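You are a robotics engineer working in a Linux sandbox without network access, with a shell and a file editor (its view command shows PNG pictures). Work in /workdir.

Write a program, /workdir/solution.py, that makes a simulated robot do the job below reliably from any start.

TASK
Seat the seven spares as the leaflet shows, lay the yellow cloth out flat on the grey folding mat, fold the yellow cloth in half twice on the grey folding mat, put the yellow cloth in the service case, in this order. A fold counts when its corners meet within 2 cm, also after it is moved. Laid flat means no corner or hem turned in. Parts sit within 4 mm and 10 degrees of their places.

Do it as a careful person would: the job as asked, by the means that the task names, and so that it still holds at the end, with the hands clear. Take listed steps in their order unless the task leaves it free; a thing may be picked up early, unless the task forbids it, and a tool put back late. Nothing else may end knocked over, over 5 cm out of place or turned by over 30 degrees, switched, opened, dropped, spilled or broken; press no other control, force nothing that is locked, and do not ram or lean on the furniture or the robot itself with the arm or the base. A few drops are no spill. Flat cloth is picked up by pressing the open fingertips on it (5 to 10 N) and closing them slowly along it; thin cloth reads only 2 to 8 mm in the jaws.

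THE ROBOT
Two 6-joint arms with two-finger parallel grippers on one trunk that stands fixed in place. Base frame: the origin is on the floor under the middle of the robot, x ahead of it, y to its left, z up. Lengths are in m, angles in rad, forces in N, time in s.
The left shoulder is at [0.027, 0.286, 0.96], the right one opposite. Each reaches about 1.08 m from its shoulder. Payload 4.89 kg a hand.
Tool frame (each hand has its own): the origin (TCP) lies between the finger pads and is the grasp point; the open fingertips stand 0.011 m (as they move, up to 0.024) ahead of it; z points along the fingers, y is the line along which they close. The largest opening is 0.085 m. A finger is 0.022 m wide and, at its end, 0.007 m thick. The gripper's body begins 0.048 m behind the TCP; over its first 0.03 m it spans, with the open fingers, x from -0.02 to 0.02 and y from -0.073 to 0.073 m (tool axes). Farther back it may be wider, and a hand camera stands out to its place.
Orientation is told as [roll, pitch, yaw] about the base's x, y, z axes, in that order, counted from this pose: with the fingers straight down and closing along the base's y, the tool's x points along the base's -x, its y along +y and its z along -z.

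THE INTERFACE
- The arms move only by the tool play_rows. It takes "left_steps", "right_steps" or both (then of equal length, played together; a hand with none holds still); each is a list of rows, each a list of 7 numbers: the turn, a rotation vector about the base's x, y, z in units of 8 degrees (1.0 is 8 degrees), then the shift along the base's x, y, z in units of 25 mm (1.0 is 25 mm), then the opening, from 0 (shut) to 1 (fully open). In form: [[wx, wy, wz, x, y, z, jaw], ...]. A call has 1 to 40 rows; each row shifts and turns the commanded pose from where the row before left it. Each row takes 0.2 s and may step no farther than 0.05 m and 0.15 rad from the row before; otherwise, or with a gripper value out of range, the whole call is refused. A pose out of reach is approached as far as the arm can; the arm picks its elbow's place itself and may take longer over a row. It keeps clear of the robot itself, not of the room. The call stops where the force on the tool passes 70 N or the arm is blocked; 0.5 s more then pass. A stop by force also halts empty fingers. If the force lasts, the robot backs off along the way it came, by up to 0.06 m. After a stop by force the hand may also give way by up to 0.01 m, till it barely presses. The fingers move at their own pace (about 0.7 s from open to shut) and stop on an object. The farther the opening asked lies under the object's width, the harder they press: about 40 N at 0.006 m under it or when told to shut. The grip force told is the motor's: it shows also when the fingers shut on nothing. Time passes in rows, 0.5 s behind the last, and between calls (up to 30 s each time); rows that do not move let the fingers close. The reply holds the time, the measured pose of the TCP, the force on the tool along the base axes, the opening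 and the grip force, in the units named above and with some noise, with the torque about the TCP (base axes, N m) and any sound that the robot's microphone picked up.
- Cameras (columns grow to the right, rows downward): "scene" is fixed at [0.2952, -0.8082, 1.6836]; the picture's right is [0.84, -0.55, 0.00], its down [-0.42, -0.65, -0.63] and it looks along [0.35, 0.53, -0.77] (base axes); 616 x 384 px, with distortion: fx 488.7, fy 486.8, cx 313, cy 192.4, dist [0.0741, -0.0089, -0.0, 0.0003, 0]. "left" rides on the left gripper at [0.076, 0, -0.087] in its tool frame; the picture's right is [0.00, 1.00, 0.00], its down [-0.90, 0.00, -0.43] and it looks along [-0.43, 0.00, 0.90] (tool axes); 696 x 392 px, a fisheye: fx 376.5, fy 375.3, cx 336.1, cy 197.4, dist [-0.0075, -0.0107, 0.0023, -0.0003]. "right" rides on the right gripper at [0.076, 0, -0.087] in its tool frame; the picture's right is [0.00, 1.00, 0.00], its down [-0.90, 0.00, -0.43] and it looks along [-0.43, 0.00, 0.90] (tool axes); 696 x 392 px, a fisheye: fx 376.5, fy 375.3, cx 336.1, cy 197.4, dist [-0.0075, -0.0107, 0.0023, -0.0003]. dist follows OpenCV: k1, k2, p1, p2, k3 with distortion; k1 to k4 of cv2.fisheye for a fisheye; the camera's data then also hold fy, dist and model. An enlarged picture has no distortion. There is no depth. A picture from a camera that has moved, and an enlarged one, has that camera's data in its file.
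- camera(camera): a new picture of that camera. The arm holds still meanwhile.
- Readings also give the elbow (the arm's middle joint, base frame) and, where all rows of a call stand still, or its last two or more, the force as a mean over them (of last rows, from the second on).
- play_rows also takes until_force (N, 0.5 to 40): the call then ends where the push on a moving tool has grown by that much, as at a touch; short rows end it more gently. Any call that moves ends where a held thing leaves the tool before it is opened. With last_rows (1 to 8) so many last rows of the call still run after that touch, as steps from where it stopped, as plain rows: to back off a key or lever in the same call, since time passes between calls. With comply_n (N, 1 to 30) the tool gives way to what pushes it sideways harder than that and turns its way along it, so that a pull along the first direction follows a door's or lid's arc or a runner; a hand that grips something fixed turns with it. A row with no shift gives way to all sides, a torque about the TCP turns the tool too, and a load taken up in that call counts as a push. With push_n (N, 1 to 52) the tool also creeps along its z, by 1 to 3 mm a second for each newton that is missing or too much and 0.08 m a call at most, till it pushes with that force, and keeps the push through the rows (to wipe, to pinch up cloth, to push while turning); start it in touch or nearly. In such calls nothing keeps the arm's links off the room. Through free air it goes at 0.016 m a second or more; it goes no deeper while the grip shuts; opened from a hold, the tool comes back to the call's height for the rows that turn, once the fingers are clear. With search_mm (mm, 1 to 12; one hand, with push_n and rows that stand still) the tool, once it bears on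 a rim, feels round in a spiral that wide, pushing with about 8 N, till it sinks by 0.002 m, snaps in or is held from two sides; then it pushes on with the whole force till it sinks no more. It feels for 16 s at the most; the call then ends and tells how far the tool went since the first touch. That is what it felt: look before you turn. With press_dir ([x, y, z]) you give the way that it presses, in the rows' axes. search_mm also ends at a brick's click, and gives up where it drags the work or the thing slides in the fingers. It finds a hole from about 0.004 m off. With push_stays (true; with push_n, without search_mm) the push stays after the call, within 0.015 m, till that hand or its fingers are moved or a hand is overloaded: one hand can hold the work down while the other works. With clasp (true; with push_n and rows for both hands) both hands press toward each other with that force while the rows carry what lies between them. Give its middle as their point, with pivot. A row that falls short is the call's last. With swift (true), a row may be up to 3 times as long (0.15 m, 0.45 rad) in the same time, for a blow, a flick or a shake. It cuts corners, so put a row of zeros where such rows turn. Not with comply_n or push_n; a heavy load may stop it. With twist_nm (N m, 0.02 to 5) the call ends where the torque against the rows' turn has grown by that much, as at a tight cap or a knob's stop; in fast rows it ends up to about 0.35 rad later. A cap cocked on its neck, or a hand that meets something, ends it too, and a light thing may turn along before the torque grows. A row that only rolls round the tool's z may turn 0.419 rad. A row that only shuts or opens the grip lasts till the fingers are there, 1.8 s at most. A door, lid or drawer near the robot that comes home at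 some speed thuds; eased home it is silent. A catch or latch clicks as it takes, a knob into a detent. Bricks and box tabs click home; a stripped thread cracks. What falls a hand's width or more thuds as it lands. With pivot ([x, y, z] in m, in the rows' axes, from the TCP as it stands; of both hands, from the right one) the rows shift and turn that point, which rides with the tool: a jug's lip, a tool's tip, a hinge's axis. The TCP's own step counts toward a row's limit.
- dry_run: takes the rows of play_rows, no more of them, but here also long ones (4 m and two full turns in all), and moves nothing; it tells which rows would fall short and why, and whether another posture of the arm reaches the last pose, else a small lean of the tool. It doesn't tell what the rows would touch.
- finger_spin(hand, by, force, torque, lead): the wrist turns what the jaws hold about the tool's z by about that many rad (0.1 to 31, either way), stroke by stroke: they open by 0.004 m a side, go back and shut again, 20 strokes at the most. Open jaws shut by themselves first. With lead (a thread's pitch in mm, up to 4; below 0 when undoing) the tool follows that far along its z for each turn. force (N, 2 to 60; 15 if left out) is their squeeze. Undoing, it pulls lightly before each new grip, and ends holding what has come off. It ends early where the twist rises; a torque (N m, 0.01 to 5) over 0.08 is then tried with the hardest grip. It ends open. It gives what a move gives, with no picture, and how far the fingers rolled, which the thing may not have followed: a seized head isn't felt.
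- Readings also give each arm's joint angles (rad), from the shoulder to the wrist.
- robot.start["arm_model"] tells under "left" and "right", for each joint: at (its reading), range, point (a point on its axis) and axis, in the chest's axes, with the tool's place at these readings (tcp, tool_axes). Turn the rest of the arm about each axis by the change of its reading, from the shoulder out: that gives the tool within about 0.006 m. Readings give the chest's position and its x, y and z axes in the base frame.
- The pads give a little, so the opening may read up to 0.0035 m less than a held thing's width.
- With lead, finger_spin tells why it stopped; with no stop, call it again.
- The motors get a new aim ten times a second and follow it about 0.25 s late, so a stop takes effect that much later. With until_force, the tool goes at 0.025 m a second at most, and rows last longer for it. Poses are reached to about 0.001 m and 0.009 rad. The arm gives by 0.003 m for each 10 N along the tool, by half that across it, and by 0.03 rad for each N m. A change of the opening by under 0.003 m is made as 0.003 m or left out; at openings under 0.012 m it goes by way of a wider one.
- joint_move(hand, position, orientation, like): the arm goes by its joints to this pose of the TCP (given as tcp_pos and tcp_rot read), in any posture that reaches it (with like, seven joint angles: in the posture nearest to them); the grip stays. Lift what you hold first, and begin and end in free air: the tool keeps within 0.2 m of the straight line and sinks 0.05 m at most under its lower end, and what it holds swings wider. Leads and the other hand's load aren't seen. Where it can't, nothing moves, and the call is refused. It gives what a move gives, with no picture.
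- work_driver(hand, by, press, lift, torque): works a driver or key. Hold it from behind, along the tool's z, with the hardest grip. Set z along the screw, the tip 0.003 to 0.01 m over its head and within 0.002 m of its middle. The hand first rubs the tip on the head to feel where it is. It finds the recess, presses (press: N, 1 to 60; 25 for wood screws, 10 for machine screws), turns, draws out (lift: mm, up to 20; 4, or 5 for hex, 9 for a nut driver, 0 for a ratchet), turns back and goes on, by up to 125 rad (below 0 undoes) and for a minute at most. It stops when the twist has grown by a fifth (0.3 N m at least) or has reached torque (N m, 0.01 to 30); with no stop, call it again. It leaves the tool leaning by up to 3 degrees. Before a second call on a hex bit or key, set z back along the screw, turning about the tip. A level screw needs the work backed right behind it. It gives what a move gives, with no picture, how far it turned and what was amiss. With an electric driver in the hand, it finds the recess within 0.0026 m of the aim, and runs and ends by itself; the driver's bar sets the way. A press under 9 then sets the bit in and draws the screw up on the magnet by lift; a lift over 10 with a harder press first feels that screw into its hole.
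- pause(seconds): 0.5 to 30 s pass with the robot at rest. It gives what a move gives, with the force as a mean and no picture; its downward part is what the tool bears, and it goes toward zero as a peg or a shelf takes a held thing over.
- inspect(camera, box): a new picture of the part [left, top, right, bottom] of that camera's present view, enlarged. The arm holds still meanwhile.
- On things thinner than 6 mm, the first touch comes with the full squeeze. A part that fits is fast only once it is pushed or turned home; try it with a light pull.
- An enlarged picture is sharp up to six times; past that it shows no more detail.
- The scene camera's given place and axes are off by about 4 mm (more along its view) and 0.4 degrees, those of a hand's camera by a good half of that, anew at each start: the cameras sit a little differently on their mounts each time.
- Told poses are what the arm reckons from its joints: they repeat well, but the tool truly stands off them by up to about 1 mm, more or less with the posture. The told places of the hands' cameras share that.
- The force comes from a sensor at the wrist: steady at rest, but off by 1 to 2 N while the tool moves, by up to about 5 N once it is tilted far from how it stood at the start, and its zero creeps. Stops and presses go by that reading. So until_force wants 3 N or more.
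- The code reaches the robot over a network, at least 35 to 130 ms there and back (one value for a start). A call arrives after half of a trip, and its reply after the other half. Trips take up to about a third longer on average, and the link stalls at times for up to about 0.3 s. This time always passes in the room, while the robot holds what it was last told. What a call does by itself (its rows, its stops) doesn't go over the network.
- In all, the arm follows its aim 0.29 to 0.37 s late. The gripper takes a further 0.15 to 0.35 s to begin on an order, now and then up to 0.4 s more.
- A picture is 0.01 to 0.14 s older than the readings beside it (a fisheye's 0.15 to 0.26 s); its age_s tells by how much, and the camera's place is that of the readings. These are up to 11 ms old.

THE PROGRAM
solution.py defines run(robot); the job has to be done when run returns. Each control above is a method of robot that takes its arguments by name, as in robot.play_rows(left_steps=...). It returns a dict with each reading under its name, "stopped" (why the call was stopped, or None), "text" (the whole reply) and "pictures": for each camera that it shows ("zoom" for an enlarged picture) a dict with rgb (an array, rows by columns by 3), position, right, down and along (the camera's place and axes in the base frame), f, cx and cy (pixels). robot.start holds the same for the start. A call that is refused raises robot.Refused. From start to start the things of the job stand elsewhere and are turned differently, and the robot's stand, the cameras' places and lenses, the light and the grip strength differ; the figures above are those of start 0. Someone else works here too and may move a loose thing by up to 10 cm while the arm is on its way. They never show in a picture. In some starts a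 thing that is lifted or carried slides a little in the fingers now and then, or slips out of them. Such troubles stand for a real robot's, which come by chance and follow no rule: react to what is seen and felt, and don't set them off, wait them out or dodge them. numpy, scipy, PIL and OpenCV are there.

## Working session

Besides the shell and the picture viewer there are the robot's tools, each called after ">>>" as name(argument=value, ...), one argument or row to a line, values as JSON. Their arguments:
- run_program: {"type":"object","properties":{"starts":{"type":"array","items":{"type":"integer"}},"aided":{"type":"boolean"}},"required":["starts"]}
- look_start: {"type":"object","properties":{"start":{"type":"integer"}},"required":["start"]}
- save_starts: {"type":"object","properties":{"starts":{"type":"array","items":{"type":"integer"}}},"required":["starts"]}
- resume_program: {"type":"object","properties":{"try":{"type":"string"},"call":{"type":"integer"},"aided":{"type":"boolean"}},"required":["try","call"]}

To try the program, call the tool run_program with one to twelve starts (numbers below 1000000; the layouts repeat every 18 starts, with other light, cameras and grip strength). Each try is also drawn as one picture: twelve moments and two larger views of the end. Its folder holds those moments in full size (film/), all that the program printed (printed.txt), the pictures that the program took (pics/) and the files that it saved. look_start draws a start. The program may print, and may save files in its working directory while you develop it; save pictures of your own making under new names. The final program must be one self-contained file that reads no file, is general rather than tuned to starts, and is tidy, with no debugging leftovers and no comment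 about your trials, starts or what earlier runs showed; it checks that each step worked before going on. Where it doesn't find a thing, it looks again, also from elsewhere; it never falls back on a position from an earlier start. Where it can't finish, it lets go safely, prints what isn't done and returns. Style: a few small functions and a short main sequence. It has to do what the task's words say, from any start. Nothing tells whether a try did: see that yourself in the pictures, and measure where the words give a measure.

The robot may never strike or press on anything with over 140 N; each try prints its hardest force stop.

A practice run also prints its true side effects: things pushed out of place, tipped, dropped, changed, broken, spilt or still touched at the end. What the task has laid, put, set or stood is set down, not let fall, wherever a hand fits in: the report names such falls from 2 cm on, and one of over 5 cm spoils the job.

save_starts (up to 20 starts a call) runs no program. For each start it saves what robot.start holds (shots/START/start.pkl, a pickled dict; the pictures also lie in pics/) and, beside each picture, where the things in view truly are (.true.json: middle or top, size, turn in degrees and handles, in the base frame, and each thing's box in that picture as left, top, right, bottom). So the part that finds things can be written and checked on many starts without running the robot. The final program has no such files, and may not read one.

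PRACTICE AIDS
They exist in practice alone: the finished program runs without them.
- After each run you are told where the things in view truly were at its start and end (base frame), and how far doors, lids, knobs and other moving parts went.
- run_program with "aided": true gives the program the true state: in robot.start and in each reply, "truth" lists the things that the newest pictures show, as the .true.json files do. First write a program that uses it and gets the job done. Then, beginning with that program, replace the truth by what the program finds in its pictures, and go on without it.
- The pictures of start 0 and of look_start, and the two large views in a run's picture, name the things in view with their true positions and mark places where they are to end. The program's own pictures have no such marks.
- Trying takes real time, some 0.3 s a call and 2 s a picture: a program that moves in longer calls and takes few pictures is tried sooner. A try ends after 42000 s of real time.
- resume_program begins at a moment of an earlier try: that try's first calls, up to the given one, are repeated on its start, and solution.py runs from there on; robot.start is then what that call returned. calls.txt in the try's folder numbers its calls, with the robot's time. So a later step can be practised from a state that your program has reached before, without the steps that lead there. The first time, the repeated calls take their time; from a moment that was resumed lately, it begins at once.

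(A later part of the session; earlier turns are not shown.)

```bash
cd /workdir; cat src/d_see.py; cat src/a_base.py
```

```text
# ---------------------------------------------------------------- seeing the cloth

CLOTH, CLOTH_TOP = 0.273, MAT_TOP + 0.002
SIDE = {'left': 1, 'right': -1}
Tip = namedtuple('Tip', 'at out flaw index', defaults=(0, 0))
Cloth = namedtuple('Cloth', 'outline area tips pic')


def cross(a, b):
    return a[..., 0] * b[..., 1] - a[..., 1] * b[..., 0]


def fit_line(points):
    """A point on the best line, its direction from the first point to the last, and the largest miss."""
    middle = points.mean(0)
    way = np.linalg.svd(points - middle, full_matrices=False)[2][0]
    return middle, way * np.sign(way @ (points[-1] - points[0])), abs(cross(points - middle, way)).max()


def meet(a, b):
    return a[0] + a[1] * cross(b[0] - a[0], b[1]) / (cross(a[1], b[1]) + 1e-9)


def tips_of(outline):
    """The outline's sharp turns; the flaw tells how unlike a true corner each one looks."""
    before, after = outline - np.roll(outline, 12, 0), np.roll(outline, -12, 0) - outline
    turn = np.arctan2(cross(before, after), (before * after).sum(1))
    tips = []
    for i in np.flatnonzero((turn > 0.6) & (turn == maximum_filter1d(turn, 25, mode='wrap'))):
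        a, b = (fit_line(outline.take(i + way * np.arange(4, 24), 0, mode='wrap')) for way in (-1, 1))
        angle = np.degrees(np.arccos(np.clip(a[1] @ b[1], -1, 1)))
        flaw = max(0, (angle - 98) / 10, (75 - angle) / 40) + norm(meet(a, b) - outline[i]) / 0.004 + max(a[2], b[2]) / 0.003
        tips.append(Tip(outline[i], -unit(a[1] + b[1]), min(flaw, 9), i))
    return tips


def trace(pic, mid, half, scene, px=0.0006):
    """The largest yellow patch near mid, with its outline anticlockwise in 1 mm steps; None if there is none."""
    places = grid(mid, half, px)
    mask = (paint(blur(sample(pic, places, CLOTH_TOP), 1), 'yellow') > 0.5) & ~off_limits(places, scene)
    _, patches = cv2.connectedComponents(cv2.morphologyEx(np.uint8(mask), cv2.MORPH_CLOSE, np.ones((5, 5))))
    sizes = np.bincount(patches[mask], minlength=1)
    if sizes.max() * px ** 2 < 0.005:
        return None
    border = cv2.findContours(np.uint8(patches == sizes.argmax()), cv2.RETR_EXTERNAL, cv2.CHAIN_APPROX_NONE)[0][0][:, 0]
    points = gaussian_filter1d(places[border[:, 1], border[:, 0]], 1, axis=0, mode='wrap')
    area = cross(points, np.roll(points, -1, 0)).sum() / 2
    points = points[::int(np.sign(area))]
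    way = np.r_[0, norm(np.diff(points, axis=0)).cumsum()]
    outline = np.c_[tuple(np.interp(np.arange(0, way[-1], 0.001), way, part) for part in points.T)]
    return Cloth(outline, abs(area) / CLOTH ** 2, tips_of(outline), pic)


def stand_by(arms, hand, scene):
    """Take an empty hand out of the other's way."""
    here, spot = arms.pos(hand), np.r_[np.maximum(scene.mat[:2] + [-0.15, SIDE[hand] * 0.38], [0.42, -1]), TABLE + 0.26]
    if norm(here - spot) > 0.02:
        arms.go(hand, dict(p=[*here[:2], max(here[2], TABLE + 0.2)]), dict(p=spot, yaw=0))


def see_cloth(arms, scene, at, hand='left', radius=0.24):
    """The cloth from above, the view centred on it; None if it is not near at."""
    for _ in range(3):
        arms.jaw[hand] = OPEN
        cloth = trace(arms.view(hand, np.r_[at[:2], CLOTH_TOP], radius, 0.16 + radius, back=0.33 * radius), at, radius + 0.04, scene)
        if cloth is None:
            return None
        middle = (cloth.outline.min(0) + cloth.outline.max(0)) / 2
        pixels = project(cloth.pic, np.c_[cloth.outline, np.full(len(cloth.outline), CLOTH_TOP)])
        if pixels.min() > 8 and (pixels < np.subtract(cloth.pic['rgb'].shape[1::-1], 8)).all() and norm(middle - at[:2]) < 0.09:
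            break
        at = middle
    draw(arms, cloth, middle, hand)  #D
    return cloth


def find_cloth(arms, scene, at):
    """The cloth near at or anywhere else on the table."""
    places = [at, *placed([[0, 0.28], [0, 0], [0.15, 0.3], [0, -0.3], [0, -0.6], [0, 0.55]], scene.mat)]
    for place in places:
        hand = 'left' if place[1] > scene.mat[1] - 0.2 else 'right'
        stand_by(arms, HANDS[hand == 'left'], scene)
        cloth = see_cloth(arms, scene, place, hand)
        if cloth:
            return cloth
    raise Unfinished('the cloth was not found')


def corners_of(cloth):
    """Where the cloth's four sides would meet: near right, far right, far left, near left."""
    centre, _, turn = cv2.minAreaRect(np.float32(cloth.outline))
    sides = []
    for way in wrap(turn, 90) + np.array([180, -90, 0, 90]):
        out, across = local(cloth.outline, np.r_[centre, way]).T
        on_side = np.flatnonzero((out > 0) & (abs(across) < 0.7 * abs(across).max()))
        sides.append(fit_line(cloth.outline[on_side]))
    return np.array([meet(a, b) for a, b in zip(sides, sides[1:] + sides[:1])])


def hem_at(a, b, part):
    """A place on the side from corner a to the next corner b."""
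    return Tip(a + part * (b - a), turned(unit(b - a), -90))


def seams(cloth, px=0.0006):
    """Places inside the outline where an edge that lies on top shows as a line."""
    places = grid(cloth.outline.mean(0), 0.18, px)
    inside = cv2.fillPoly(np.zeros(places.shape[:2], np.uint8), [np.int32((cloth.outline - places[0, 0])[:, ::-1] / px)], 1)
    depth = cv2.distanceTransform(inside, cv2.DIST_L2, 3) * px
    shade, core = np.log(np.nan_to_num(sample(cloth.pic, places, CLOTH_TOP)[..., :2].mean(-1)) + 10), np.float32(depth > 0.003)
    shade, lines = core * (shade - blur(core * shade, 8) / (blur(core, 8) + 1e-6)), 0
    for turn in range(0, 180, 15):
        u, v = np.moveaxis(turned(np.dstack(np.mgrid[-20:21, -20:21]), turn), -1, 0)
        bell = np.exp(-(u / 10) ** 2 - (v / 1.7) ** 2)
        step, ridge = v * bell, (v ** 2 - np.average(v ** 2, weights=bell)) * bell
        lines = np.maximum(lines, np.hypot(*[cv2.filter2D(shade, -1, kernel / abs(kernel).sum()) for kernel in (step, ridge)]))
    return places[(depth > 0.006) & (lines > 3.5 * np.median(lines[depth > 0.006]))]


def flaws(cloth, limit=0.012):
    """The corners and stretches of hem that are turned in; each one's flaw tells how far in it reaches."""
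    corners, points = corners_of(cloth), np.vstack([cloth.outline, seams(cloth)])
    outs = turned(unit(np.roll(corners, -1, 0) - corners), -90)
    depths = ((corners - points[:, None]) * outs).sum(-1)
    size = depths.min(1) * (1 + (np.arange(len(points)) < len(cloth.outline))) * (depths.min(1) < 0.06)
    found = []
    while size.max() > limit:
        k = size.argmax()
        sides = depths[k] < depths[k].min() + 0.025
        found.append(Tip(points[k] + depths[k, sides] @ outs[sides], unit(outs[sides].sum(0)), size[k] * np.sqrt(sides.sum())))
        size[norm(points - points[k]) < 0.05] = 0
    log('   flaws', [(t.at.round(3).tolist(), round(heading(t.out)), round(t.flaw * 1000)) for t in found], 'sides', sides_of(corners).round(4), 'diag', norm(corners[:2] - corners[2:]).round(3))  #D
    return found


def sides_of(corners):
    return norm(corners - np.roll(corners, -1, 0))


def edge_near(arms, hand, tip, lowest=False):
    """The edge of the cloth's top layer at a tip, or of whichever stands out farthest, from close by; None if there is none."""
    pic, pose = arms.look(hand, np.r_[tip.at, CLOTH_TOP], 0.04), np.r_[tip.at, heading(tip.out)]
    steps = np.dstack(np.mgrid[-0.03:0.02:0.0004, -0.013:0.013:0.0004])
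    image = np.nan_to_num(blur(sample(pic, placed(steps, pose), CLOTH_TOP), 1))
    yellow = paint(image, 'yellow') > 0.5
    yellow &= lowest | (image[..., 0] > 0.45 * np.percentile(yellow * image[..., 0], 97))
    covered = yellow.sum(1) > 3
    ends = [end for end in np.flatnonzero(covered[:-1] & ~covered[1:]) if covered[max(0, end - 9):end].sum() == 9]
    log('   edge', hand, (steps[ends, 0, 0] * 1000).round(1))  #D
    if not ends:
        return None
    last = slice(ends[0] - 9, ends[0])
    edge = (steps[ends[-1], 0, 0], 0) if lowest else (steps[ends[0], 0, 0], steps[last][yellow[last]][:, 1].mean())
    return tip._replace(at=placed(edge, pose))


def draw(arms, cloth, mid, tag):  #D
    im = np.nan_to_num(sample(cloth.pic, grid(mid, 0.21, 0.0006), CLOTH_TOP)).astype(np.uint8)[..., ::-1].copy()  #D
    cr = lambda p: tuple(int(v) for v in ((np.asarray(p)[:2] - mid[:2]) / 0.0006 + 350)[::-1])  #D
    for t in cloth.tips: cv2.circle(im, cr(t.at), 9, (255, 0, 0), 2); cv2.putText(im, '%.1f' % t.flaw, cr(t.at + 0.02 * t.out - [-0.005, 0.015]), 0, 1, (255, 255, 255), 3)  #D
    tr = (arms.thing('yellow cloth') or [None])[0]  #D
    for c in tr['own_corners'] if tr else []: cv2.circle(im, cr(c), 7, (0, 0, 255), -1); cv2.putText(im, '%d' % round((c[2] - 0.743) * 1000), cr(np.add(c, [0.008, 0.005, 0])), 0, 0.9, (0, 0, 255), 2)  #D
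    cv2.imwrite('sv_%03d_%s.jpg' % (arms.n, tag), im); pickle.dump((cloth.pic, tr, mid), open('sv_%03d_%s.pkl' % (arms.n, tag), 'wb'))  #D
    log('   cloth', arms.n, tag, 'area %.2f' % cloth.area, tr and tr['lies_open'], tr and tr['own_corners'])  #D
"""Pack the service case: seat the seven spares, then flatten the cloth, fold it twice and stow it."""
from collections import namedtuple
from itertools import chain, permutations
from types import SimpleNamespace

import cv2
import numpy as np
from scipy.ndimage import gaussian_filter1d, maximum_filter1d
from scipy.optimize import least_squares
from scipy.spatial.transform import Rotation
import pickle, time  #D
T0 = time.time()  #D
np.set_printoptions(precision=4, suppress=True, linewidth=200)  #D
def log(*a):  #D
    with open('log.txt', 'a') as f: print(*a, file=f)  #D

HANDS = ('left', 'right')
ARM_ROOT = {'left': np.array([0.06, 0.42, 0.96]), 'right': np.array([0.06, -0.42, 0.96])}
OPEN = 0.085
TABLE = 0.74


class Unfinished(Exception):
    """A step of the job could not be done."""


# ---------------------------------------------------------------- geometry

def wrap(angle, period=360):
    return (angle + period / 2) % period - period / 2


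def heading(v):
    return np.degrees(np.arctan2(v[1], v[0]))


def along(degrees):
    return np.array([np.cos(np.radians(degrees)), np.sin(np.radians(degrees))])


def norm(v):
    return np.linalg.norm(v, axis=-1)


def unit(v):
    return np.asarray(v, float) / (norm(v)[..., None] + 1e-12)


def turned(points, degrees):
    c, s = along(degrees)
    return np.asarray(points, float) @ np.array([[c, s], [-s, c]])


def placed(points, pose):
    """Points given in the frame of a thing at pose (x, y, turn), in the base frame."""
    return pose[:2] + turned(points, pose[2])


def local(points, pose):
    """The reverse of placed."""
    return turned(np.asarray(points)[..., :2] - pose[:2], -pose[2])


def axes(yaw, pitch=0, roll=0):
    """Tool axes; pitch swings the fingers forward and roll to the left, as seen at that yaw."""
    return Rotation.from_euler('yxz', [-pitch, roll, yaw], degrees=True).as_matrix() @ np.diag([-1, 1, -1])


def tip_ahead(opening):
    return np.interp(opening, [0, 0.02, 0.04, 0.06, OPEN], [0.0245, 0.024, 0.022, 0.0185, 0.011])


def reaches(hand, point, yaw, pitch=0, roll=0):
    """Whether the upper arm and forearm can span the way to the wrist in this pose."""
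    fingers = axes(yaw, pitch, roll)[:, 2]
    wrist = point - 0.2421 * fingers - ARM_ROOT[hand]
    offset = np.degrees(np.arcsin(min(1, 0.134 / norm(wrist[:2]))))
    ahead = np.r_[along(heading(wrist) + (offset if hand == 'left' else -offset)), 0]
    link = unit(np.cross(fingers, [-ahead[1], ahead[0], 0]))
    span = wrist - 0.1 * link * np.sign(link @ ahead)
    return np.hypot(span @ ahead, span[2]) < 0.797


def lean(hand, point, yaw, level=False):
    """The least (pitch, roll) that brings a point within reach; level keeps both fingertips equally high."""
    way = along(heading(point - ARM_ROOT[hand]) - yaw)
    if level:
        way = np.array([np.sign(way[0]), 0])
    return way * next((tilt for tilt in range(50) if reaches(hand, point, yaw, *way * tilt)), 50)


# ---------------------------------------------------------------- the robot

class Arms:
    """Moves and looks. A goal holds any of: p (place), by (shift), yaw, tilt (pitch, roll), w (opening)."""

    def __init__(self, robot):
        self.robot, self.reading = robot, robot.start
        if 'left_tcp_pos' not in self.reading: self.reading = robot.pause(seconds=0.5)  #D
        self.jaw = {hand: OPEN for hand in HANDS}
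        self.jaw = {h: min(OPEN, self.width(h)) if self.width(h) > 0.012 else 0. for h in HANDS}  #D
        self.lens = {hand: robot.camera(camera=hand)['pictures'][hand] for hand in HANDS}
        self.mount = {hand: np.zeros(6) for hand in HANDS}
        self.n = 2; self.truth = None  #D

    def pos(self, hand):
        return np.array(self.reading[hand + '_tcp_pos'])

    def angles(self, hand):
        pitch, roll, yaw = Rotation.from_euler('xyz', self.reading[hand + '_tcp_rot']).as_euler('yxz', degrees=True)
        middle = -35 if hand == 'left' else 35
        return np.array([middle + wrap(yaw - middle), -pitch, roll])

    def width(self, hand):
        return self.reading[hand + '_width']

    def say(s, tag, *hs):  #D
        for h in hs: log('%3d %4.0fs(%4.0f) %-8s %-5s p=%s a=%s w=%.4f F=%s g=%.0f' % (s.n, s.reading['clock'], time.time() - T0, tag, h, s.pos(h), s.angles(h).round(), s.width(h), np.array(s.reading[h + '_ft_force']), s.reading[h + '_finger_force']))  #D
    def thing(s, name):  #D
        return [t for t in s.truth or [] if name in t['name']]  #D
    def rows(self, legs, step):
        """Rows for the legs, each a dict of goals by hand, and where they end."""
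        now = {hand: np.r_[self.pos(hand), self.angles(hand), self.jaw[hand]]
               for hand in HANDS if any(hand in leg for leg in legs)}
        rows = {hand: [] for hand in now}
        for leg in legs:
            then = {}
            for hand, old in now.items():
                goal = leg.get(hand, {})
                point = goal.get('p', old[:3]) + np.array(goal.get('by', (0, 0, 0)))
                yaw = goal.get('yaw', old[3])
                tilt = goal.get('tilt', lean(hand, point, yaw) if 'p' in goal else old[4:6])
                then[hand] = np.r_[point, yaw, tilt, goal.get('w', old[6])]
            count = leg.get('n') or int(max(max(norm((then[h] - now[h])[:3]) / leg.get('step', step),
                                                norm((then[h] - now[h])[3:6]) / 7.5) for h in now)) + 1
            for hand in now:
                path = np.linspace(now[hand], then[hand], count + 1)
                for a, b in zip(path, path[1:]):
                    turn = Rotation.from_matrix(axes(*b[3:6]) @ axes(*a[3:6]).T).as_rotvec(degrees=True)
                    opening = b[6] if 'n' in leg else then[hand][6]
                    rows[hand].append(np.r_[turn / 8, (b - a)[:3] / 0.025, np.clip(opening / OPEN, 0, 1)].tolist())
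            now = then
        return rows, now

    def move(self, *legs, step=0.045, **options):
        """Play the legs; tells whether every hand got to its goal."""
        rows, end = self.rows(legs, step)
        for first in range(0, len(next(iter(rows.values()))), 40):
            steps = {hand + '_steps': rows[hand][first:first + 40] for hand in rows}
            self.reading = self.robot.play_rows(**steps, **options)
            self.n += 1  #D
            if self.reading['stopped']:
                if 'as much as was asked' not in self.reading['stopped']: log('  STOPPED', self.n, self.reading['stopped'])  #D
                break
        self.jaw.update({hand: end[hand][6] for hand in end})
        for h in end:  #D
            if norm(end[h][:3] - self.pos(h)) > 0.008 and not options: log('  SHORT', self.n, h, end[h], self.pos(h), self.angles(h), [l for l in self.reading['text'].split('\n') if not l.startswith(('left_', 'right_', 'chest', 'clock'))])  #D
        if 'sound' in self.reading['text'] or 'hear' in self.reading['text']: log('  SOUND', self.n, [l for l in self.reading['text'].split('\n') if 'sound' in l or 'hear' in l])  #D
        return not self.reading['stopped'] and all(norm(end[hand][:3] - self.pos(hand)) < 0.006 for hand in end)

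    def go(self, hand, *goals, **options):
        return self.move(*[{hand: goal} for goal in goals], **options)

    def park(self, hand):
        """Lift a hand and draw it back to its own side."""
        here = self.pos(hand)
        self.go(hand, dict(p=[*here[:2], max(here[2], TABLE + 0.2)]),
                dict(p=[0.38, 0.58 if hand == 'left' else -0.58, TABLE + 0.42], yaw=0))

    def look(self, hand, at=None, radius=None):
        """A still picture from a hand: its whole view, or enlarged round a point."""
        self.reading = self.robot.pause(seconds=0.5)
        if at is None:
            reply = self.robot.camera(camera=hand)
            self.n += 2; self.truth = reply.get('truth')  #D
            return trued(reply['pictures'][hand], self.mount[hand])
        frame = axes(*self.angles(hand))
        right, down, ahead = np.array([[0, 1, 0], [-0.9, 0, -0.43], [-0.43, 0, 0.9]]) @ frame.T
        view = dict(self.lens[hand], position=self.pos(hand) + frame @ [0.076, 0, -0.087],
                    right=right, down=down, along=ahead)
        rim = project(view, [np.add(at, [*radius * along(a), 0]) for a in range(0, 360, 30)])
        low = np.clip(rim.min(0), 0, [636, 332])
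        high = np.clip(rim.max(0), low + 60, [696, 392])
        reply = self.robot.inspect(camera=hand, box=[int(v) for v in (*low, *high)])
        self.n += 2; self.truth = reply.get('truth')  #D
        return trued(reply['pictures']['zoom'], self.mount[hand])

    def view(self, hand, at, radius, height, yaw=0, pitch=0, back=0.03):
        """Bring a hand as nearly over a point as it reaches, height above the table, and look at the point."""
        point = np.r_[at[:2] - along(yaw) * (back + height * np.tan(np.radians(pitch))), TABLE + height]
        while not reaches(hand, point, yaw, *lean(hand, point, yaw).clip(-10, 10) + [pitch, 0]):
            point[:2] -= 0.005 * unit(point[:2] - ARM_ROOT[hand][:2])
        tilt = (pitch, 0) if reaches(hand, point, yaw, pitch) else lean(hand, point, yaw).clip(-10, 10) + [pitch, 0]
        here = self.pos(hand)
        rise = [dict(p=[*here[:2], min(point[2], TABLE + 0.16)])] if here[2] < min(point[2], TABLE + 0.14) - 0.005 else []
        self.go(hand, *rise, dict(p=point, yaw=yaw, tilt=tilt))
        return self.look(hand, at, radius)
```

```bash
cd /workdir; cat src/c_spares.py
```

```text
# ---------------------------------------------------------------- finding the mat, the case and the spares

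# Per spare, in m: radius, height, width between the pads, height of the fingertips over its foot.
SPARES = {'filter': (0.012, 0.049, 0.024, 0.027), 'grease': (0.020, 0.045, 0.040, 0.024),
          'oil': (0.015, 0.085, 0.030, 0.030), 'shock': (0.010, 0.061, 0.016, 0.034),
          'relay': (0.019, 0.044, 0.028, 0.024), 'cup': (0.015, 0.043, 0.014, 0.026)}
# Its bands from foot to top, in mm: from, to, radius, colour.
BANDS = {'filter': [(0, 8, 12, 'black'), (8, 41, 11.5, 'amber'), (41, 49, 12, 'black')],
         'grease': [(0, 34, 19.7, 'white'), (34, 45, 20, 'black')],
         'oil': [(0, 20, 15, 'white'), (20, 46, 15, 'red'), (46, 55, 13, 'white'), (61, 70, 8.4, 'red')],
         'shock': [(0, 28, 8, 'black'), (33, 45, 8, 'black'), (55, 61, 6, 'white')],
         'relay': [(0, 7, 14, 'black'), (7, 44, 13.5, 'orange')],
         'cup': [(0, 26, 13.5, 'blue'), (26, 38, 8.3, 'brown')]}
LOOKS = {
    ('filter', 'upright'): [(45, circle(12), 'edge', 2), (49, circle(7), 'dark', 1), (25, circle(9), 'green', -1),
                            (49, circle(17), 'dark', -0.4), (49, circle(4), 'pale', -1)],
    ('grease', 'upright'): [(40, circle(20), 'edge', 1.5), (45, circle(16), 'grey', 1), (45, circle(4), 'pale', 0.5),
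                            (20, circle(16), 'green', -1), (45, circle(16), 'pale', -0.7)],
    ('oil', 'upright'): [(48, circle(15), 'edge', 1), (67, circle(8.4), 'edge', 1), (70, circle(6), 'red', 1),
                         (53, circle(12.5), 'pale', 0.6), (20, circle(11), 'green', -1)],
    ('shock', 'upright'): [(58, circle(6), 'edge', 2), (61, circle(3.5), 'pale', 1), (61, circle(9), 'pale', -0.7),
                           (20, circle(5), 'green', -1), (20, circle(6), 'brown', -1), (20, circle(6), 'blue', -1)],
    ('relay', 'upright'): [(43, box(13.4, 13.4), 'edge', 2), (44, box(10, 10), 'orange', 1),
                           (22, circle(10), 'green', -1), (30, circle(28), 'orange', -0.4)],
    ('cup', 'upright'): [(19, circle(14), 'edge', 1), (43, circle(4.3), 'edge', 0.5), (19, circle(12), 'blue', 1.2),
                         (37, circle(5), 'blue', -0.6), (37, circle(5), 'green', -1)],
    ('grease', 'inverted'): [(42, circle(19.7), 'edge', 2), (45, circle(15), 'pale', 1), (45, circle(5), 'dark', -1)],
    ('relay', 'inverted'): [(42, box(14, 14), 'edge', 2), (44, box(10, 10), 'dark', 1), (44, box(18, 18), 'dark', -1)]}


def lying_looks(name):
    """Marks of a spare on its side, about its middle, with its top toward +x."""
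    axis, middle = max(band[2] for band in BANDS[name]), SPARES[name][1] * 500
    marks = []
    for a, b, r, colour in BANDS[name]:
        a, b, top = a - middle, b - middle, axis + 0.95 * r
        sides = [np.vstack([stroke((a, y), (b, y)) for y in (-out, out)]) for out in (r, r + 5)]
        ends = np.vstack([stroke((x, -0.6 * r), (x, 0.6 * r)) for x in (a, b)])
        marks += [(top if name == 'relay' else axis, sides[0], 'edge', (b - a) / 25), (top, ends, 'edge', 0.7),
                  (top, box(0.35 * (b - a), 0.55 * r, (a + b) / 2), colour, 1), (axis, sides[1], colour, -0.4)]
    return marks


LOOKS.update({(name, 'lying'): lying_looks(name) for name in SPARES})
LOOKS['cup', 'lying'][0] = (14, stroke((-19, -14), (-19, 14)), 'blue', 1)
LOOKS['cup', 'lying'] += [(14, box(17, 18, -8), 'blue', -1)]
LOOKS['grease', 'lying'] += [(38, box(3, 14, 17), 'white', -1), (38, box(14, 12, -6), 'white', 1)]
# The leaflet's order, with each pocket's place on the case (mm) and its outline.
POCKETS = [('filter', (122.5, -62), circle(13.4)), ('grease', (119.5, 0), circle(21.4)),
           ('oil', (122.5, 62), circle(16.4)), ('shock', (64.5, -24), circle(9.4)),
           ('relay', (64.5, 23), box(15.4, 15.4)), ('cup', (66.5, -69), circle(16.4)), ('cup', (66.5, 69), circle(16.4))]
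FOAM = [(19, shape + np.r_[spot, 0, 0] / 1000, 'rim', 1) for _, spot, shape in POCKETS]
CASE = [(22, box(152, 96), 'edge', 2), (10, box(70, 70, -59), 'orange', 1),
        (19, stroke((94, -80), (94, 80)), 'dark', 1), (0, box(175, 119), 'orange', -1)]
MAT = [(2, box(178, 178), 'edge', 1), (2, box(165, 165), 'grey', 1), (2, box(165, 165), 'green', -0.5),
       (0, box(190, 190), 'green', 0.5)]
LEAFLET = [(0, stroke((0, -210), (0, 210)), 'edge', 1), (10, stroke((4, -205), (4, 205)), 'pale', 1),
           (0, stroke((-12, -200), (-12, 200)), 'pale', -0.7), (0, stroke((-12, -200), (-12, 200)), 'green', 0.5),
           *[(10, stroke((4, y - 8), (4, y + 8)), 'pale', 0.2 if abs(y) < 210 else -0.3) for y in (-220, -200, 200, 220)]]
MAT_TOP, CASE_FLOOR, FOAM_TOP = TABLE + 0.002, TABLE + 0.004, TABLE + 0.019
Spare = namedtuple('Spare', 'name pose state floor sure', defaults=('upright', TABLE, True))


def search(arms, hand, marks, name, near=None):
    """Find a large thing from high up, from elsewhere if the first view does not show it."""
    side = 1 if hand == 'left' else -1
    for x, y in (0.42, 0.25), (0.6, 0.2), (0.5, 0.45), (0.55, 0.02):
        arms.go(hand, dict(p=[x, side * y, TABLE + 0.46], yaw=0))
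        mid, reach = (np.array([x + 0.2, side * y]), 0.45) if near is None else (near, 0.2)
        score, pose = locate([arms.look(hand)], marks, mid, reach, 0.003, range(-30, 31, 3))
        log('   search', name, score, pose)  #D
        if score > 0.6:
            return pose
    raise Unfinished(f'the {name} was not found')


def find_mat(arms):
    """Find the mat and calibrate the left camera on its corners."""
    mat = search(arms, 'left', MAT, 'folding mat')
    pics = [arms.view('left', np.r_[mat[:2], MAT_TOP], 0.27, height, yaw, back=0.06)
            for height, yaw in ((0.36, 0), (0.36, 90), (0.22, 90), (0.22, -90), (0.36, -90))]
    _, mat = locate(pics, MAT[:1], mat, 0.015, 0.001, mat[2] + np.arange(-3, 3.1, 0.5))
    corners = [((2, np.vstack([stroke((-15 * a, 0), (-70 * a, 0)), stroke((0, -15 * b), (0, -70 * b))]), 'edge', 1),
                0.1775 * np.array([a, b])) for a in (1, -1) for b in (1, -1)]
    arms.mount['left'], mat = calibrate(pics, corners, mat, 0.0004)
    log('   mat', mat, [t['top'] for t in arms.thing('mat')])  #D
    return mat


def pocket(k, case):
    return np.r_[placed(np.divide(POCKETS[k][1], 1000), case), case[2]]


def foam_view(arms, case, height=0.17, yaw=0):
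    return arms.view('right', np.r_[placed([0.094, 0], case), FOAM_TOP], 0.12, height, yaw, back=0)


def sight_case(pic, case, filled=0):
    """The case's pose from its rim and empty pockets, or None if they are not about where they were."""
    marks = FOAM[filled:] + [(24, box(152, 96), 'edge', 1)]
    score, rough = locate([pic], marks, case, 0.03, 0.0008, case[2] + np.arange(-6, 6.1, 1))
    _, pose = locate([pic], marks, rough, 0.003, 0.00025, rough[2] + np.arange(-1.2, 1.3, 0.2))
    log('   case', round(score, 2), pose)  #D
    return pose if score > 0.4 else None


def find_case(arms, filled=0, case=None):
    """The case's pose; it is searched for if it is not where it last stood."""
    for yaw in 0, -90, 90, 0:
        rough = search(arms, 'right', CASE, 'service case') if case is None else case
        pic = foam_view(arms, rough, yaw=yaw) if FOAM[filled:] else arms.view('right', np.r_[rough[:2], FOAM_TOP], 0.2, 0.32, yaw)
        case = sight_case(pic, rough, filled)
        if case is not None:
            return case
    raise Unfinished('the pockets of the case were not found')


def calibrate_on_case(arms, case):
    pics = [foam_view(arms, case, height, yaw) for height, yaw in ((0.14, 0), (0.14, -90), (0.28, -90), (0.28, 90), (0.14, 90))]
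    landmarks = [((19, shape, 'rim', 1), np.divide(spot, 1000)) for _, spot, shape in POCKETS]
    arms.mount['right'], case = calibrate(pics, landmarks, case, 0.0002)
    return case


def floor_at(places, scene):
    """The height of what a spare would lie on."""
    x, y = np.moveaxis(local(places, scene.case), -1, 0)
    in_case, on_mat = (abs(x) < 0.152) & (abs(y) < 0.096), abs(local(places, scene.mat)).max(-1) < 0.178
    return np.select([in_case & (x > 0.035), in_case, on_mat], [FOAM_TOP, CASE_FLOOR, MAT_TOP], TABLE)


def off_limits(places, scene):
    """Where no loose spare can be: the leaflet, which has pictures of them, and the pockets already filled."""
    x, y = np.moveaxis(local(places, scene.leaflet), -1, 0)
    filled = [norm(places - pocket(k, scene.case)[:2]) < 0.012 for k in range(scene.filled)]
    return np.any([(x > -0.008) & (abs(y) < 0.228 + np.clip(x, 0, 0.06)), *filled], 0)


def turns_of(name, state, step):
    return np.arange(0, 360 if state == 'lying' else 90 if name == 'relay' else 1, step)


def spot_spares(arms, scene, mid, names, fallen=False):
    """Likely places of the named spares, best first, from three views round mid; fallen also seeks toppled ones."""
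    pics = [arms.view('right', np.r_[mid + [dx, dy], TABLE], 0.27, 0.38, yaw, 5)
            for dx, dy, yaw in ((0.04, 0.05, 55), (-0.04, 0, 0), (0.04, -0.02, -55))]
    pickle.dump((pics, mid, scene.case, names, arms.truth), open('fs_%03d.pkl' % arms.n, 'wb'))  #D
    half, px = (0.27, 0.0015) if fallen else (0.36, 0.0012)
    places = grid(mid, half, px)
    floors = floor_at(places, scene)
    on_table = match(pics, [(0, circle(30), 'green', 1)], mid, half, px)[0] > 0.3
    free = (on_table | fallen & (floors > TABLE)) & ~off_limits(places, scene)
    scores = {name: np.max([match(pics, marks, mid, half, px, turns_of(*kind, 15), floor).max(0) * (abs(floors - floor) < 0.01)
                            for kind, marks in LOOKS.items() if kind[0] == name and (fallen or kind[1] == 'upright')
                            for floor in (TABLE, FOAM_TOP)[:1 + fallen]], 0) for name in set(names)}
    found, names = [], list(names)
    while names:
        name = max(names, key=lambda name: (scores[name] * free).max())
        best = np.unravel_index((scores[name] * free).argmax(), free.shape)
        log('   spare', name, scores[name][best].round(2), places[best])  #D
        if (scores[name] * free)[best] > (0.3 if fallen else 0.4):
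            found.append(Spare(name, np.r_[places[best], 0]))
            free &= norm(places - places[best]) > 0.025
        names.remove(name)
    return found


def filter_heading(pics, pose, floor):
    """Where a lying filter's top points: only at its foot a groove dims the end of the yellow paper."""
    strip = placed(np.dstack(np.meshgrid(np.arange(-0.021, 0.021, 0.0001), np.linspace(-0.003, 0.003, 20))), pose)
    vote = 0
    for pic in pics:
        yellow = np.nan_to_num(sample(pic, strip, floor + 0.0235).mean(0) @ [1, 0, -1])
        paper = yellow[yellow >= 0.3 * np.median(yellow)]
        vote += paper[-10:-2].mean() / paper[-30:-15].mean() - paper[2:10].mean() / paper[15:30].mean()
    log('   filter vote', vote)  #D
    return pose[2] + 180 * (vote < 0)


def examine(arms, scene, name, at):
    """The named spare near a point, exactly, from two close views; None if it is not there."""
    for _ in range(2):
        pics = [arms.view('right', np.r_[at[:2], TABLE + 0.03], 0.075, 0.17, yaw, back=0) for yaw in (-50, 50)]
        under = float(floor_at(at[:2], scene))
        fits = [(*locate(pics, marks, at, 0.03, 0.001, turns_of(*kind, 10), floor), kind, floor) for kind, marks in LOOKS.items()
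                for floor in {under, min(under, CASE_FLOOR) if kind[1] == 'upright' else under}]
        score, pose, kind, floor = max(fits, key=lambda fit: fit[0] + 0.12 * (fit[2][0] == name))
        log('   examine', arms.n, name, pose, floor, ['%s %s %.2f' % (*f[2], f[0]) for f in sorted(fits, key=lambda f: -f[0])[:3]], [((t['centre'][:2] - pose[:2]) * 1000, t['tilt']) for t in arms.thing(name) if norm(t['centre'][:2] - pose[:2]) < 0.04])  #D
        if kind[0] != name or score < 0.4 or off_limits(pose[:2], scene):
            return None
        if norm(pose[:2] - at[:2]) < 0.015 and floor_at(pose[:2], scene) == under:
            break
        at = pose
    turns = pose[2] + np.arange(-7.5, 7.6, 1.5) if len(turns_of(*kind, 10)) > 1 else (0,)
    _, pose = locate(pics, LOOKS[kind], pose, 0.002, 0.00025, turns, floor)
    if kind[1] != 'upright': pickle.dump((pics, name, kind, pose, floor, arms.truth), open('ex_%03d.pkl' % arms.n, 'wb'))  #D
    if kind == ('filter', 'lying'):
        pose[2] = filter_heading(pics, pose, floor)
    return Spare(name, pose, kind[1], floor, score > 0.55 or floor == TABLE)


def tries_at(at, failures):
    return sum(norm(at[:2] - failure[:2]) < 0.008 for failure in failures)


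def find_spare(arms, scene, name, guesses, failures):
    """A spare at a guessed place or wherever it has got to, but not where three attempts have failed."""
    areas = [guess[:2] for guess in guesses[:1]]
    areas += list(placed([[0.03, -0.23], [0.03, 0.1], [0.03, -0.5], [0.28, -0.3], [0.03, 0.4]], scene.case))
    wider = (spare.pose for mid in areas for spare in spot_spares(arms, scene, mid, [name] * 4, fallen=True))
    for at in chain(guesses, wider):
        spare = tries_at(at, failures) < 3 and examine(arms, scene, name, at)
        if spare and tries_at(spare.pose, failures) < 3:
            return spare
    raise Unfinished(f'the {name} was not found')


# ---------------------------------------------------------------- seating the spares

DROP = []  #D
def grip_height(name, floor):
    return floor + SPARES[name][3] + tip_ahead(SPARES[name][2])


def obstacles(scene):
    """Points (x, y, z) on the case's walls, the leaflet and the other spares."""
    walls = [np.linspace((x, -0.094), (x, 0.094), 40) for x in (-0.15, 0.035, 0.15)]
    walls += [np.linspace((-0.15, y), (0.15, y), 60) for y in (-0.094, 0.094)]
    points = [(*at, TABLE + 0.024) for at in placed(np.vstack(walls), scene.case)]
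    points += [(*placed([0.36 * z, y], scene.leaflet), TABLE + z) for z in (0.03, 0.08, 0.14) for y in np.linspace(-0.22, 0.22, 45)]
    seated = [Spare(POCKETS[k][0], pocket(k, scene.case), floor=CASE_FLOOR) for k in range(scene.filled)]
    for name, pose, _, floor, _ in scene.loose + seated:
        radius, height = SPARES[name][:2]
        for r, z in (radius, min(height, 0.024 if name == 'cup' else 0.058)), (0.008, height):
            points += [(*pose[:2] + r * along(a), floor + z) for a in range(0, 360, 20)]
    return np.array(points)


def clearance(at, yaw, opening, tips, scene):
    """The least room round the open hand with its fingertips at height tips, up to 2 cm."""
    points = obstacles(scene)
    points = points[points[:, 2] > tips]
    x, y = abs(local(points, np.r_[at[:2], yaw])).T
    up = points[:, 2] - tips
    out = np.minimum(0.073, opening / 2 + np.interp(up, [0, 0.02, 0.04, 0.06], [0.008, 0.011, 0.026, 0.05]))
    return np.maximum(x - np.interp(up, [0.025, 0.04], [0.012, 0.02]), y - out).min(initial=0.02)


def best_yaw(spare, gap, scene):
    """The hand's yaw with the most room round a standing spare."""
    _, _, width, tips = SPARES[spare.name]
    yaws = wrap(spare.pose[2], 90) + np.array([-90, 0, 90]) if spare.name == 'relay' else np.arange(-90, 91, 10)
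    return max(yaws[abs(yaws) < 105],
               key=lambda yaw: clearance(spare.pose, yaw, width + gap, spare.floor + tips - 0.003, scene) - 2e-5 * abs(yaw))


def holds(arms, name):
    return abs(arms.width('right') - SPARES[name][2]) < 0.0045


def let_go(arms, gap=0.01):
    arms.go('right', dict(w=min(OPEN, arms.width('right') + gap)))
    arms.go('right', dict(by=[0, 0, 0.09]), step=0.02)


def lower(arms, at, z, **goal):
    """Lower the right hand until it feels something; gives how far over z that is."""
    arms.go('right', dict(p=[*at, z - 0.011], **goal), step=0.002, until_force=4)
    return arms.pos('right')[2] - z


def pick(arms, spare, scene):
    """Grip a standing spare, checking on the way down that it is still there; tells whether it is in the hand."""
    name, pose, _, floor, _ = spare
    _, height, width, _ = SPARES[name]
    arms.go('right', dict(p=[*pose[:2], TABLE + 0.15], yaw=best_yaw(spare, 0.018, scene), w=width + 0.018),
            dict(p=[*pose[:2], floor + min(height, 0.055) + 0.03]), step=0.03)
    pic = arms.look('right', np.r_[pose[:2], floor + 0.04], 0.04)
    still_there, _ = locate([pic], LOOKS[name, 'upright'], pose, 0.004, 0.0004, (pose[2],), floor)
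    log('   still %.2f' % still_there)  #D
    if still_there > 0.15 and arms.go('right', dict(p=[*pose[:2], grip_height(name, floor)]), step=0.005, until_force=5):
        arms.go('right', dict(w=width - 0.012))
        arms.say('grip', 'right')  #D
        if holds(arms, name):
            return True
    let_go(arms)
    return False


def carry(arms, to, yaw, scene, radius, below):
    """Carry a spare that ends below under the hand over a point, as low as may be; tells whether it is still held."""
    start, points, width = arms.pos('right')[:2], obstacles(scene), arms.width('right')

    def needed(via):
        path = np.vstack([np.linspace(start, via, 40), np.linspace(via, to, 40)])
        gap = norm(points[:, None, :2] - path).min(1)
        return max([TABLE + 0.024 + below, *points[gap < radius + 0.006, 2] + below,
                    *points[gap < width / 2 + 0.03, 2] + tip_ahead(width)]) + 0.012

    via = min([(start + to) / 2 + r * along(a) for r in (0, 0.04, 0.08) for a in range(90, 271, 45)], key=needed)
    z = needed(via)
    log('   carry foot %.3f' % (z - below - TABLE), via - (start + to) / 2)  #D
    for goal in dict(p=[*start, z]), dict(p=[*via, z], yaw=yaw), dict(p=[*to, z]):
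        if not arms.go('right', goal, step=0.022) and arms.reading['stopped'] or arms.width('right') < arms.jaw['right'] + 0.004:
            arms.say('LOST', 'right')  #D
            return False
        if DROP and scene.filled not in DROP and np.random.default_rng(arms.n + int(start[0] * 1e5)).random() < (0.3 if goal['p'][0] == start[0] else 1):  #D
            DROP.append(scene.filled); arms.go('right', dict(by=[*(to - via) * 0.6 * (arms.n % 3 > 0) * ('yaw' in goal), 0.005], tilt=(25, 10))); arms.go('right', dict(w=0.07)); arms.go('right', dict(by=[0, 0, 0.03], tilt=(0, 0))); return False  #D
    return True


def load(arms):
    """The force and torque on the right hand, at rest."""
    readings = [arms.robot.pause(seconds=0.5) for _ in range(2)]
    arms.n += 2  #D
    return np.mean([[r['right_mean force'], r['right_wrist_torque']] for r in readings], 0)


def insert(arms, name, at):
    """Lower the held spare into its pocket. Where it lands on the rim, the wrist's torque tells on which side."""
    z = grip_height(name, CASE_FLOOR)
    spots = at + np.array([r * along(a) for r, n in ((0, 1), (0.0017, 6), (0.0034, 12)) for a in np.arange(n) * 360 / n])
    odds = -norm(spots - at) / 0.002
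    for _ in range(5):
        spot = spots[odds.argmax()]
        arms.go('right', dict(p=[*spot, z + 0.024]), step=0.015)
        free = load(arms)
        high = lower(arms, spot, z)
        arms.say('down %.1f' % (high * 1000), 'right')  #D
        if high > 0.003 and holds(arms, name):
            arms.move({'right': {}, 'n': 6}, push_n=7, push_stays=True)
            force, torque = load(arms) - free
            contact = (np.array([-torque[1], torque[0]]) - (z - CASE_FLOOR) * force[:2]) / max(force[2], 5)
            arms.say('push %.1f' % ((arms.pos('right')[2] - z) * 1000), 'right'); log('     lever', contact * 1000)  #D
            if name == 'filter' or norm(contact) < 0.004:
                arms.move({'right': {}, 'n': 6}, push_n=25)
                arms.say('firm %.1f' % ((arms.pos('right')[2] - z) * 1000), 'right')  #D
            odds -= 10 * (norm(spots - spot) < 0.001) + (spots - spot) @ contact / (norm(spots - spot) + 0.001) / 0.005
        if not holds(arms, name) or arms.pos('right')[2] - z < 0.0095:
            return holds(arms, name)
    return False


def press_home(arms, name, at):
    """Press a spare to the floor of its pocket with the shut fingers; tells whether its top ends at the right height."""
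    z = CASE_FLOOR + SPARES[name][1] + tip_ahead(0)
    arms.go('right', dict(p=[*at, z + 0.035], w=0), dict(p=[*at, z + 0.016]), step=0.015)
    high = lower(arms, at, z)
    for force in 20, 35, 50:
        arms.say('top %.1f' % (high * 1000), 'right')  #D
        if high > 0.0015:
            arms.move({'right': {}, 'n': 8}, push_n=force)
            arms.go('right', dict(p=[*at, z + high + 0.003]))
            high = lower(arms, at, z)
        else: break  #D
    arms.go('right', dict(by=[0, 0, 0.06]), step=0.02)
    return -0.008 < high < 0.003


def seat(arms, spare, scene):
    """Bring a standing spare into the next pocket; tells whether it sits. If it will not go in, it is put back."""
    name, target = spare.name, pocket(scene.filled, scene.case)
    if norm(spare.pose[:2] - target[:2]) < 0.003 and spare.floor == CASE_FLOOR:
        return press_home(arms, name, target[:2])
    if not pick(arms, spare, scene):
        return False
    home_yaw, yaw = arms.angles('right')[0], best_yaw(Spare(name, target, floor=CASE_FLOOR), 0.01, scene)
    size = SPARES[name][0], grip_height(name, 0)
    inserted = carry(arms, target[:2], yaw, scene, *size) and insert(arms, name, target[:2])
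    if not inserted and holds(arms, name) and carry(arms, spare.pose[:2], home_yaw, scene, *size):
        lower(arms, spare.pose[:2], grip_height(name, spare.floor))
    let_go(arms)
    return inserted and press_home(arms, name, target[:2])


def fetch(arms, spare, scene, bench, tries):
    """Lay a fallen spare along the bench, a free spot of the mat; tells whether the grip found it."""
    name, pose, state, floor, _ = spare
    height, across = SPARES[name][1], max(band[2] for band in BANDS[name]) / 500
    tips = floor + (0.003 if state == 'lying' else height - 0.018)
    grips = [(placed([x * height, 0], pose), 0, across + 0.014) for x in (0, -0.2, 0.2, -0.45, 0.45)]
    if height < 0.07:
        length = height if state == 'lying' else across
        grips[3:3] = [(placed([0, y], pose), 90, length + 0.014) for y in (0, -0.008, 0.008)]
    grips.sort(key=lambda grip: -min(0.002, clearance(grip[0], pose[2] + grip[1], grip[2], tips + 0.003, scene)))
    at, turn, opening = grips[2 * tries]
    arms.go('right', dict(p=[*at, TABLE + 0.15], yaw=wrap(pose[2] + turn + 25, 180) - 25, w=opening), dict(p=[*at, tips + 0.06]))
    arms.go('right', dict(p=[*at, tips + tip_ahead(opening - 0.02)]), step=0.004, until_force=5)
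    z = arms.pos('right')[2] - floor
    arms.go('right', dict(w=0))
    arms.say('fetch', 'right')  #D
    gripped = arms.width('right') > 0.006
    if gripped and carry(arms, bench[:2], bench[2] + turn, scene, height / 2 + norm(at - pose[:2]), z):
        arms.go('right', dict(p=[*bench[:2], MAT_TOP + z + 0.02]), step=0.02)
        lower(arms, bench[:2], MAT_TOP + z)
    let_go(arms, 0.016)
    return gripped


def roll_over(arms, spare, yaw):
    """Turn a spare on the bench by a quarter turn: an inverted one onto its side, a lying one onto its foot."""
    name, pose, state, _, _ = spare
    radius, height, _, _ = SPARES[name]
    if state == 'lying':
        yaw, ahead, before, after = 35 + wrap(pose[2] - 35), 0.034 - height / 2, max(0.026, radius + 0.008), 0.034
    else:
        ahead, before, after = 0.012, 0.036, radius + 0.012
    at = placed([ahead, 0], np.r_[pose[:2], yaw])
    arms.go('right', dict(p=[*at, TABLE + 0.12], yaw=yaw, w=2 * radius + 0.02), dict(tilt=(-50, 0)),
            dict(p=[*at, MAT_TOP + before + 0.04], tilt=(-50, 0)))
    arms.go('right', dict(p=[*at, MAT_TOP + before], tilt=(-50, 0)), step=0.004, until_force=5)
    arms.go('right', dict(w=0))
    arms.say('roll', 'right')  #D
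    arms.go('right', dict(by=[0, 0, 0.025]), dict(p=[*at, MAT_TOP + after + 0.018], tilt=(40, 0)), step=0.015)
    lower(arms, at, MAT_TOP + after, tilt=(40, 0))
    arms.say('rolled', 'right')  #D
    let_go(arms, 0.03)
    arms.go('right', dict(p=[*at, TABLE + 0.15]))


def seat_next(arms, scene):
    """Seat the leaflet's next spare; if it has fallen over, it is first stood up on the mat."""
    names = [name for name, _, _ in POCKETS[scene.filled:]]
    bench = placed([-0.07, -0.055], scene.mat)
    bench = np.r_[bench, heading(bench - ARM_ROOT['right'][:2]) - 95]
    guesses, failures, stale = [], [], all(other.name != names[0] for other in scene.loose)
    for attempt in range(18):
        if stale:
            scene.loose, stale = spot_spares(arms, scene, placed([0.03, -0.23], scene.case), names), False
        spare = find_spare(arms, scene, names[0], guesses + [other.pose for other in scene.loose if other.name == names[0]], failures)
        scene.loose = [other for other in scene.loose if norm(other.pose[:2] - spare.pose[:2]) > 0.02]
        period = 180 if spare.state == 'lying' else 90 if spare.name == 'relay' else 1
        if spare.state == 'upright':
            sits = seat(arms, spare, scene)
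            log('SEAT', scene.filled, spare.name, attempt, sits)  #D
            guesses, stale, scene.filled = [arms.pos('right')], True, scene.filled + sits
            scene.case = find_case(arms, scene.filled, scene.case)
            if sits:
                return
            failures += [spare.pose] * (1 if spare.sure else 2)
            continue
        if norm(spare.pose[:2] - bench[:2]) < 0.04 and abs(wrap(spare.pose[2] - bench[2], period)) < 11:
            roll_over(arms, spare, bench[2])
        elif not fetch(arms, spare, scene, bench, tries_at(spare.pose, failures)):
            failures += [spare.pose] * (1 if spare.sure else 2)
        guesses = [arms.pos('right')]
    raise Unfinished(f'the {names[0]} could not be seated')


def survey(arms):
    """Find the mat, the leaflet and the case, and calibrate both hand cameras on them."""
    arms.move({hand: dict(by=[0, 0, TABLE + 0.46 - arms.pos(hand)[2]]) for hand in HANDS})
    arms.park('right')
    mat = find_mat(arms)
    arms.park('left')
    case = calibrate_on_case(arms, find_case(arms))
    leaflet = search(arms, 'right', LEAFLET, 'leaflet', placed([0.36, 0.03], case))
    return SimpleNamespace(mat=mat, leaflet=leaflet, case=case, loose=[], filled=0)
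```

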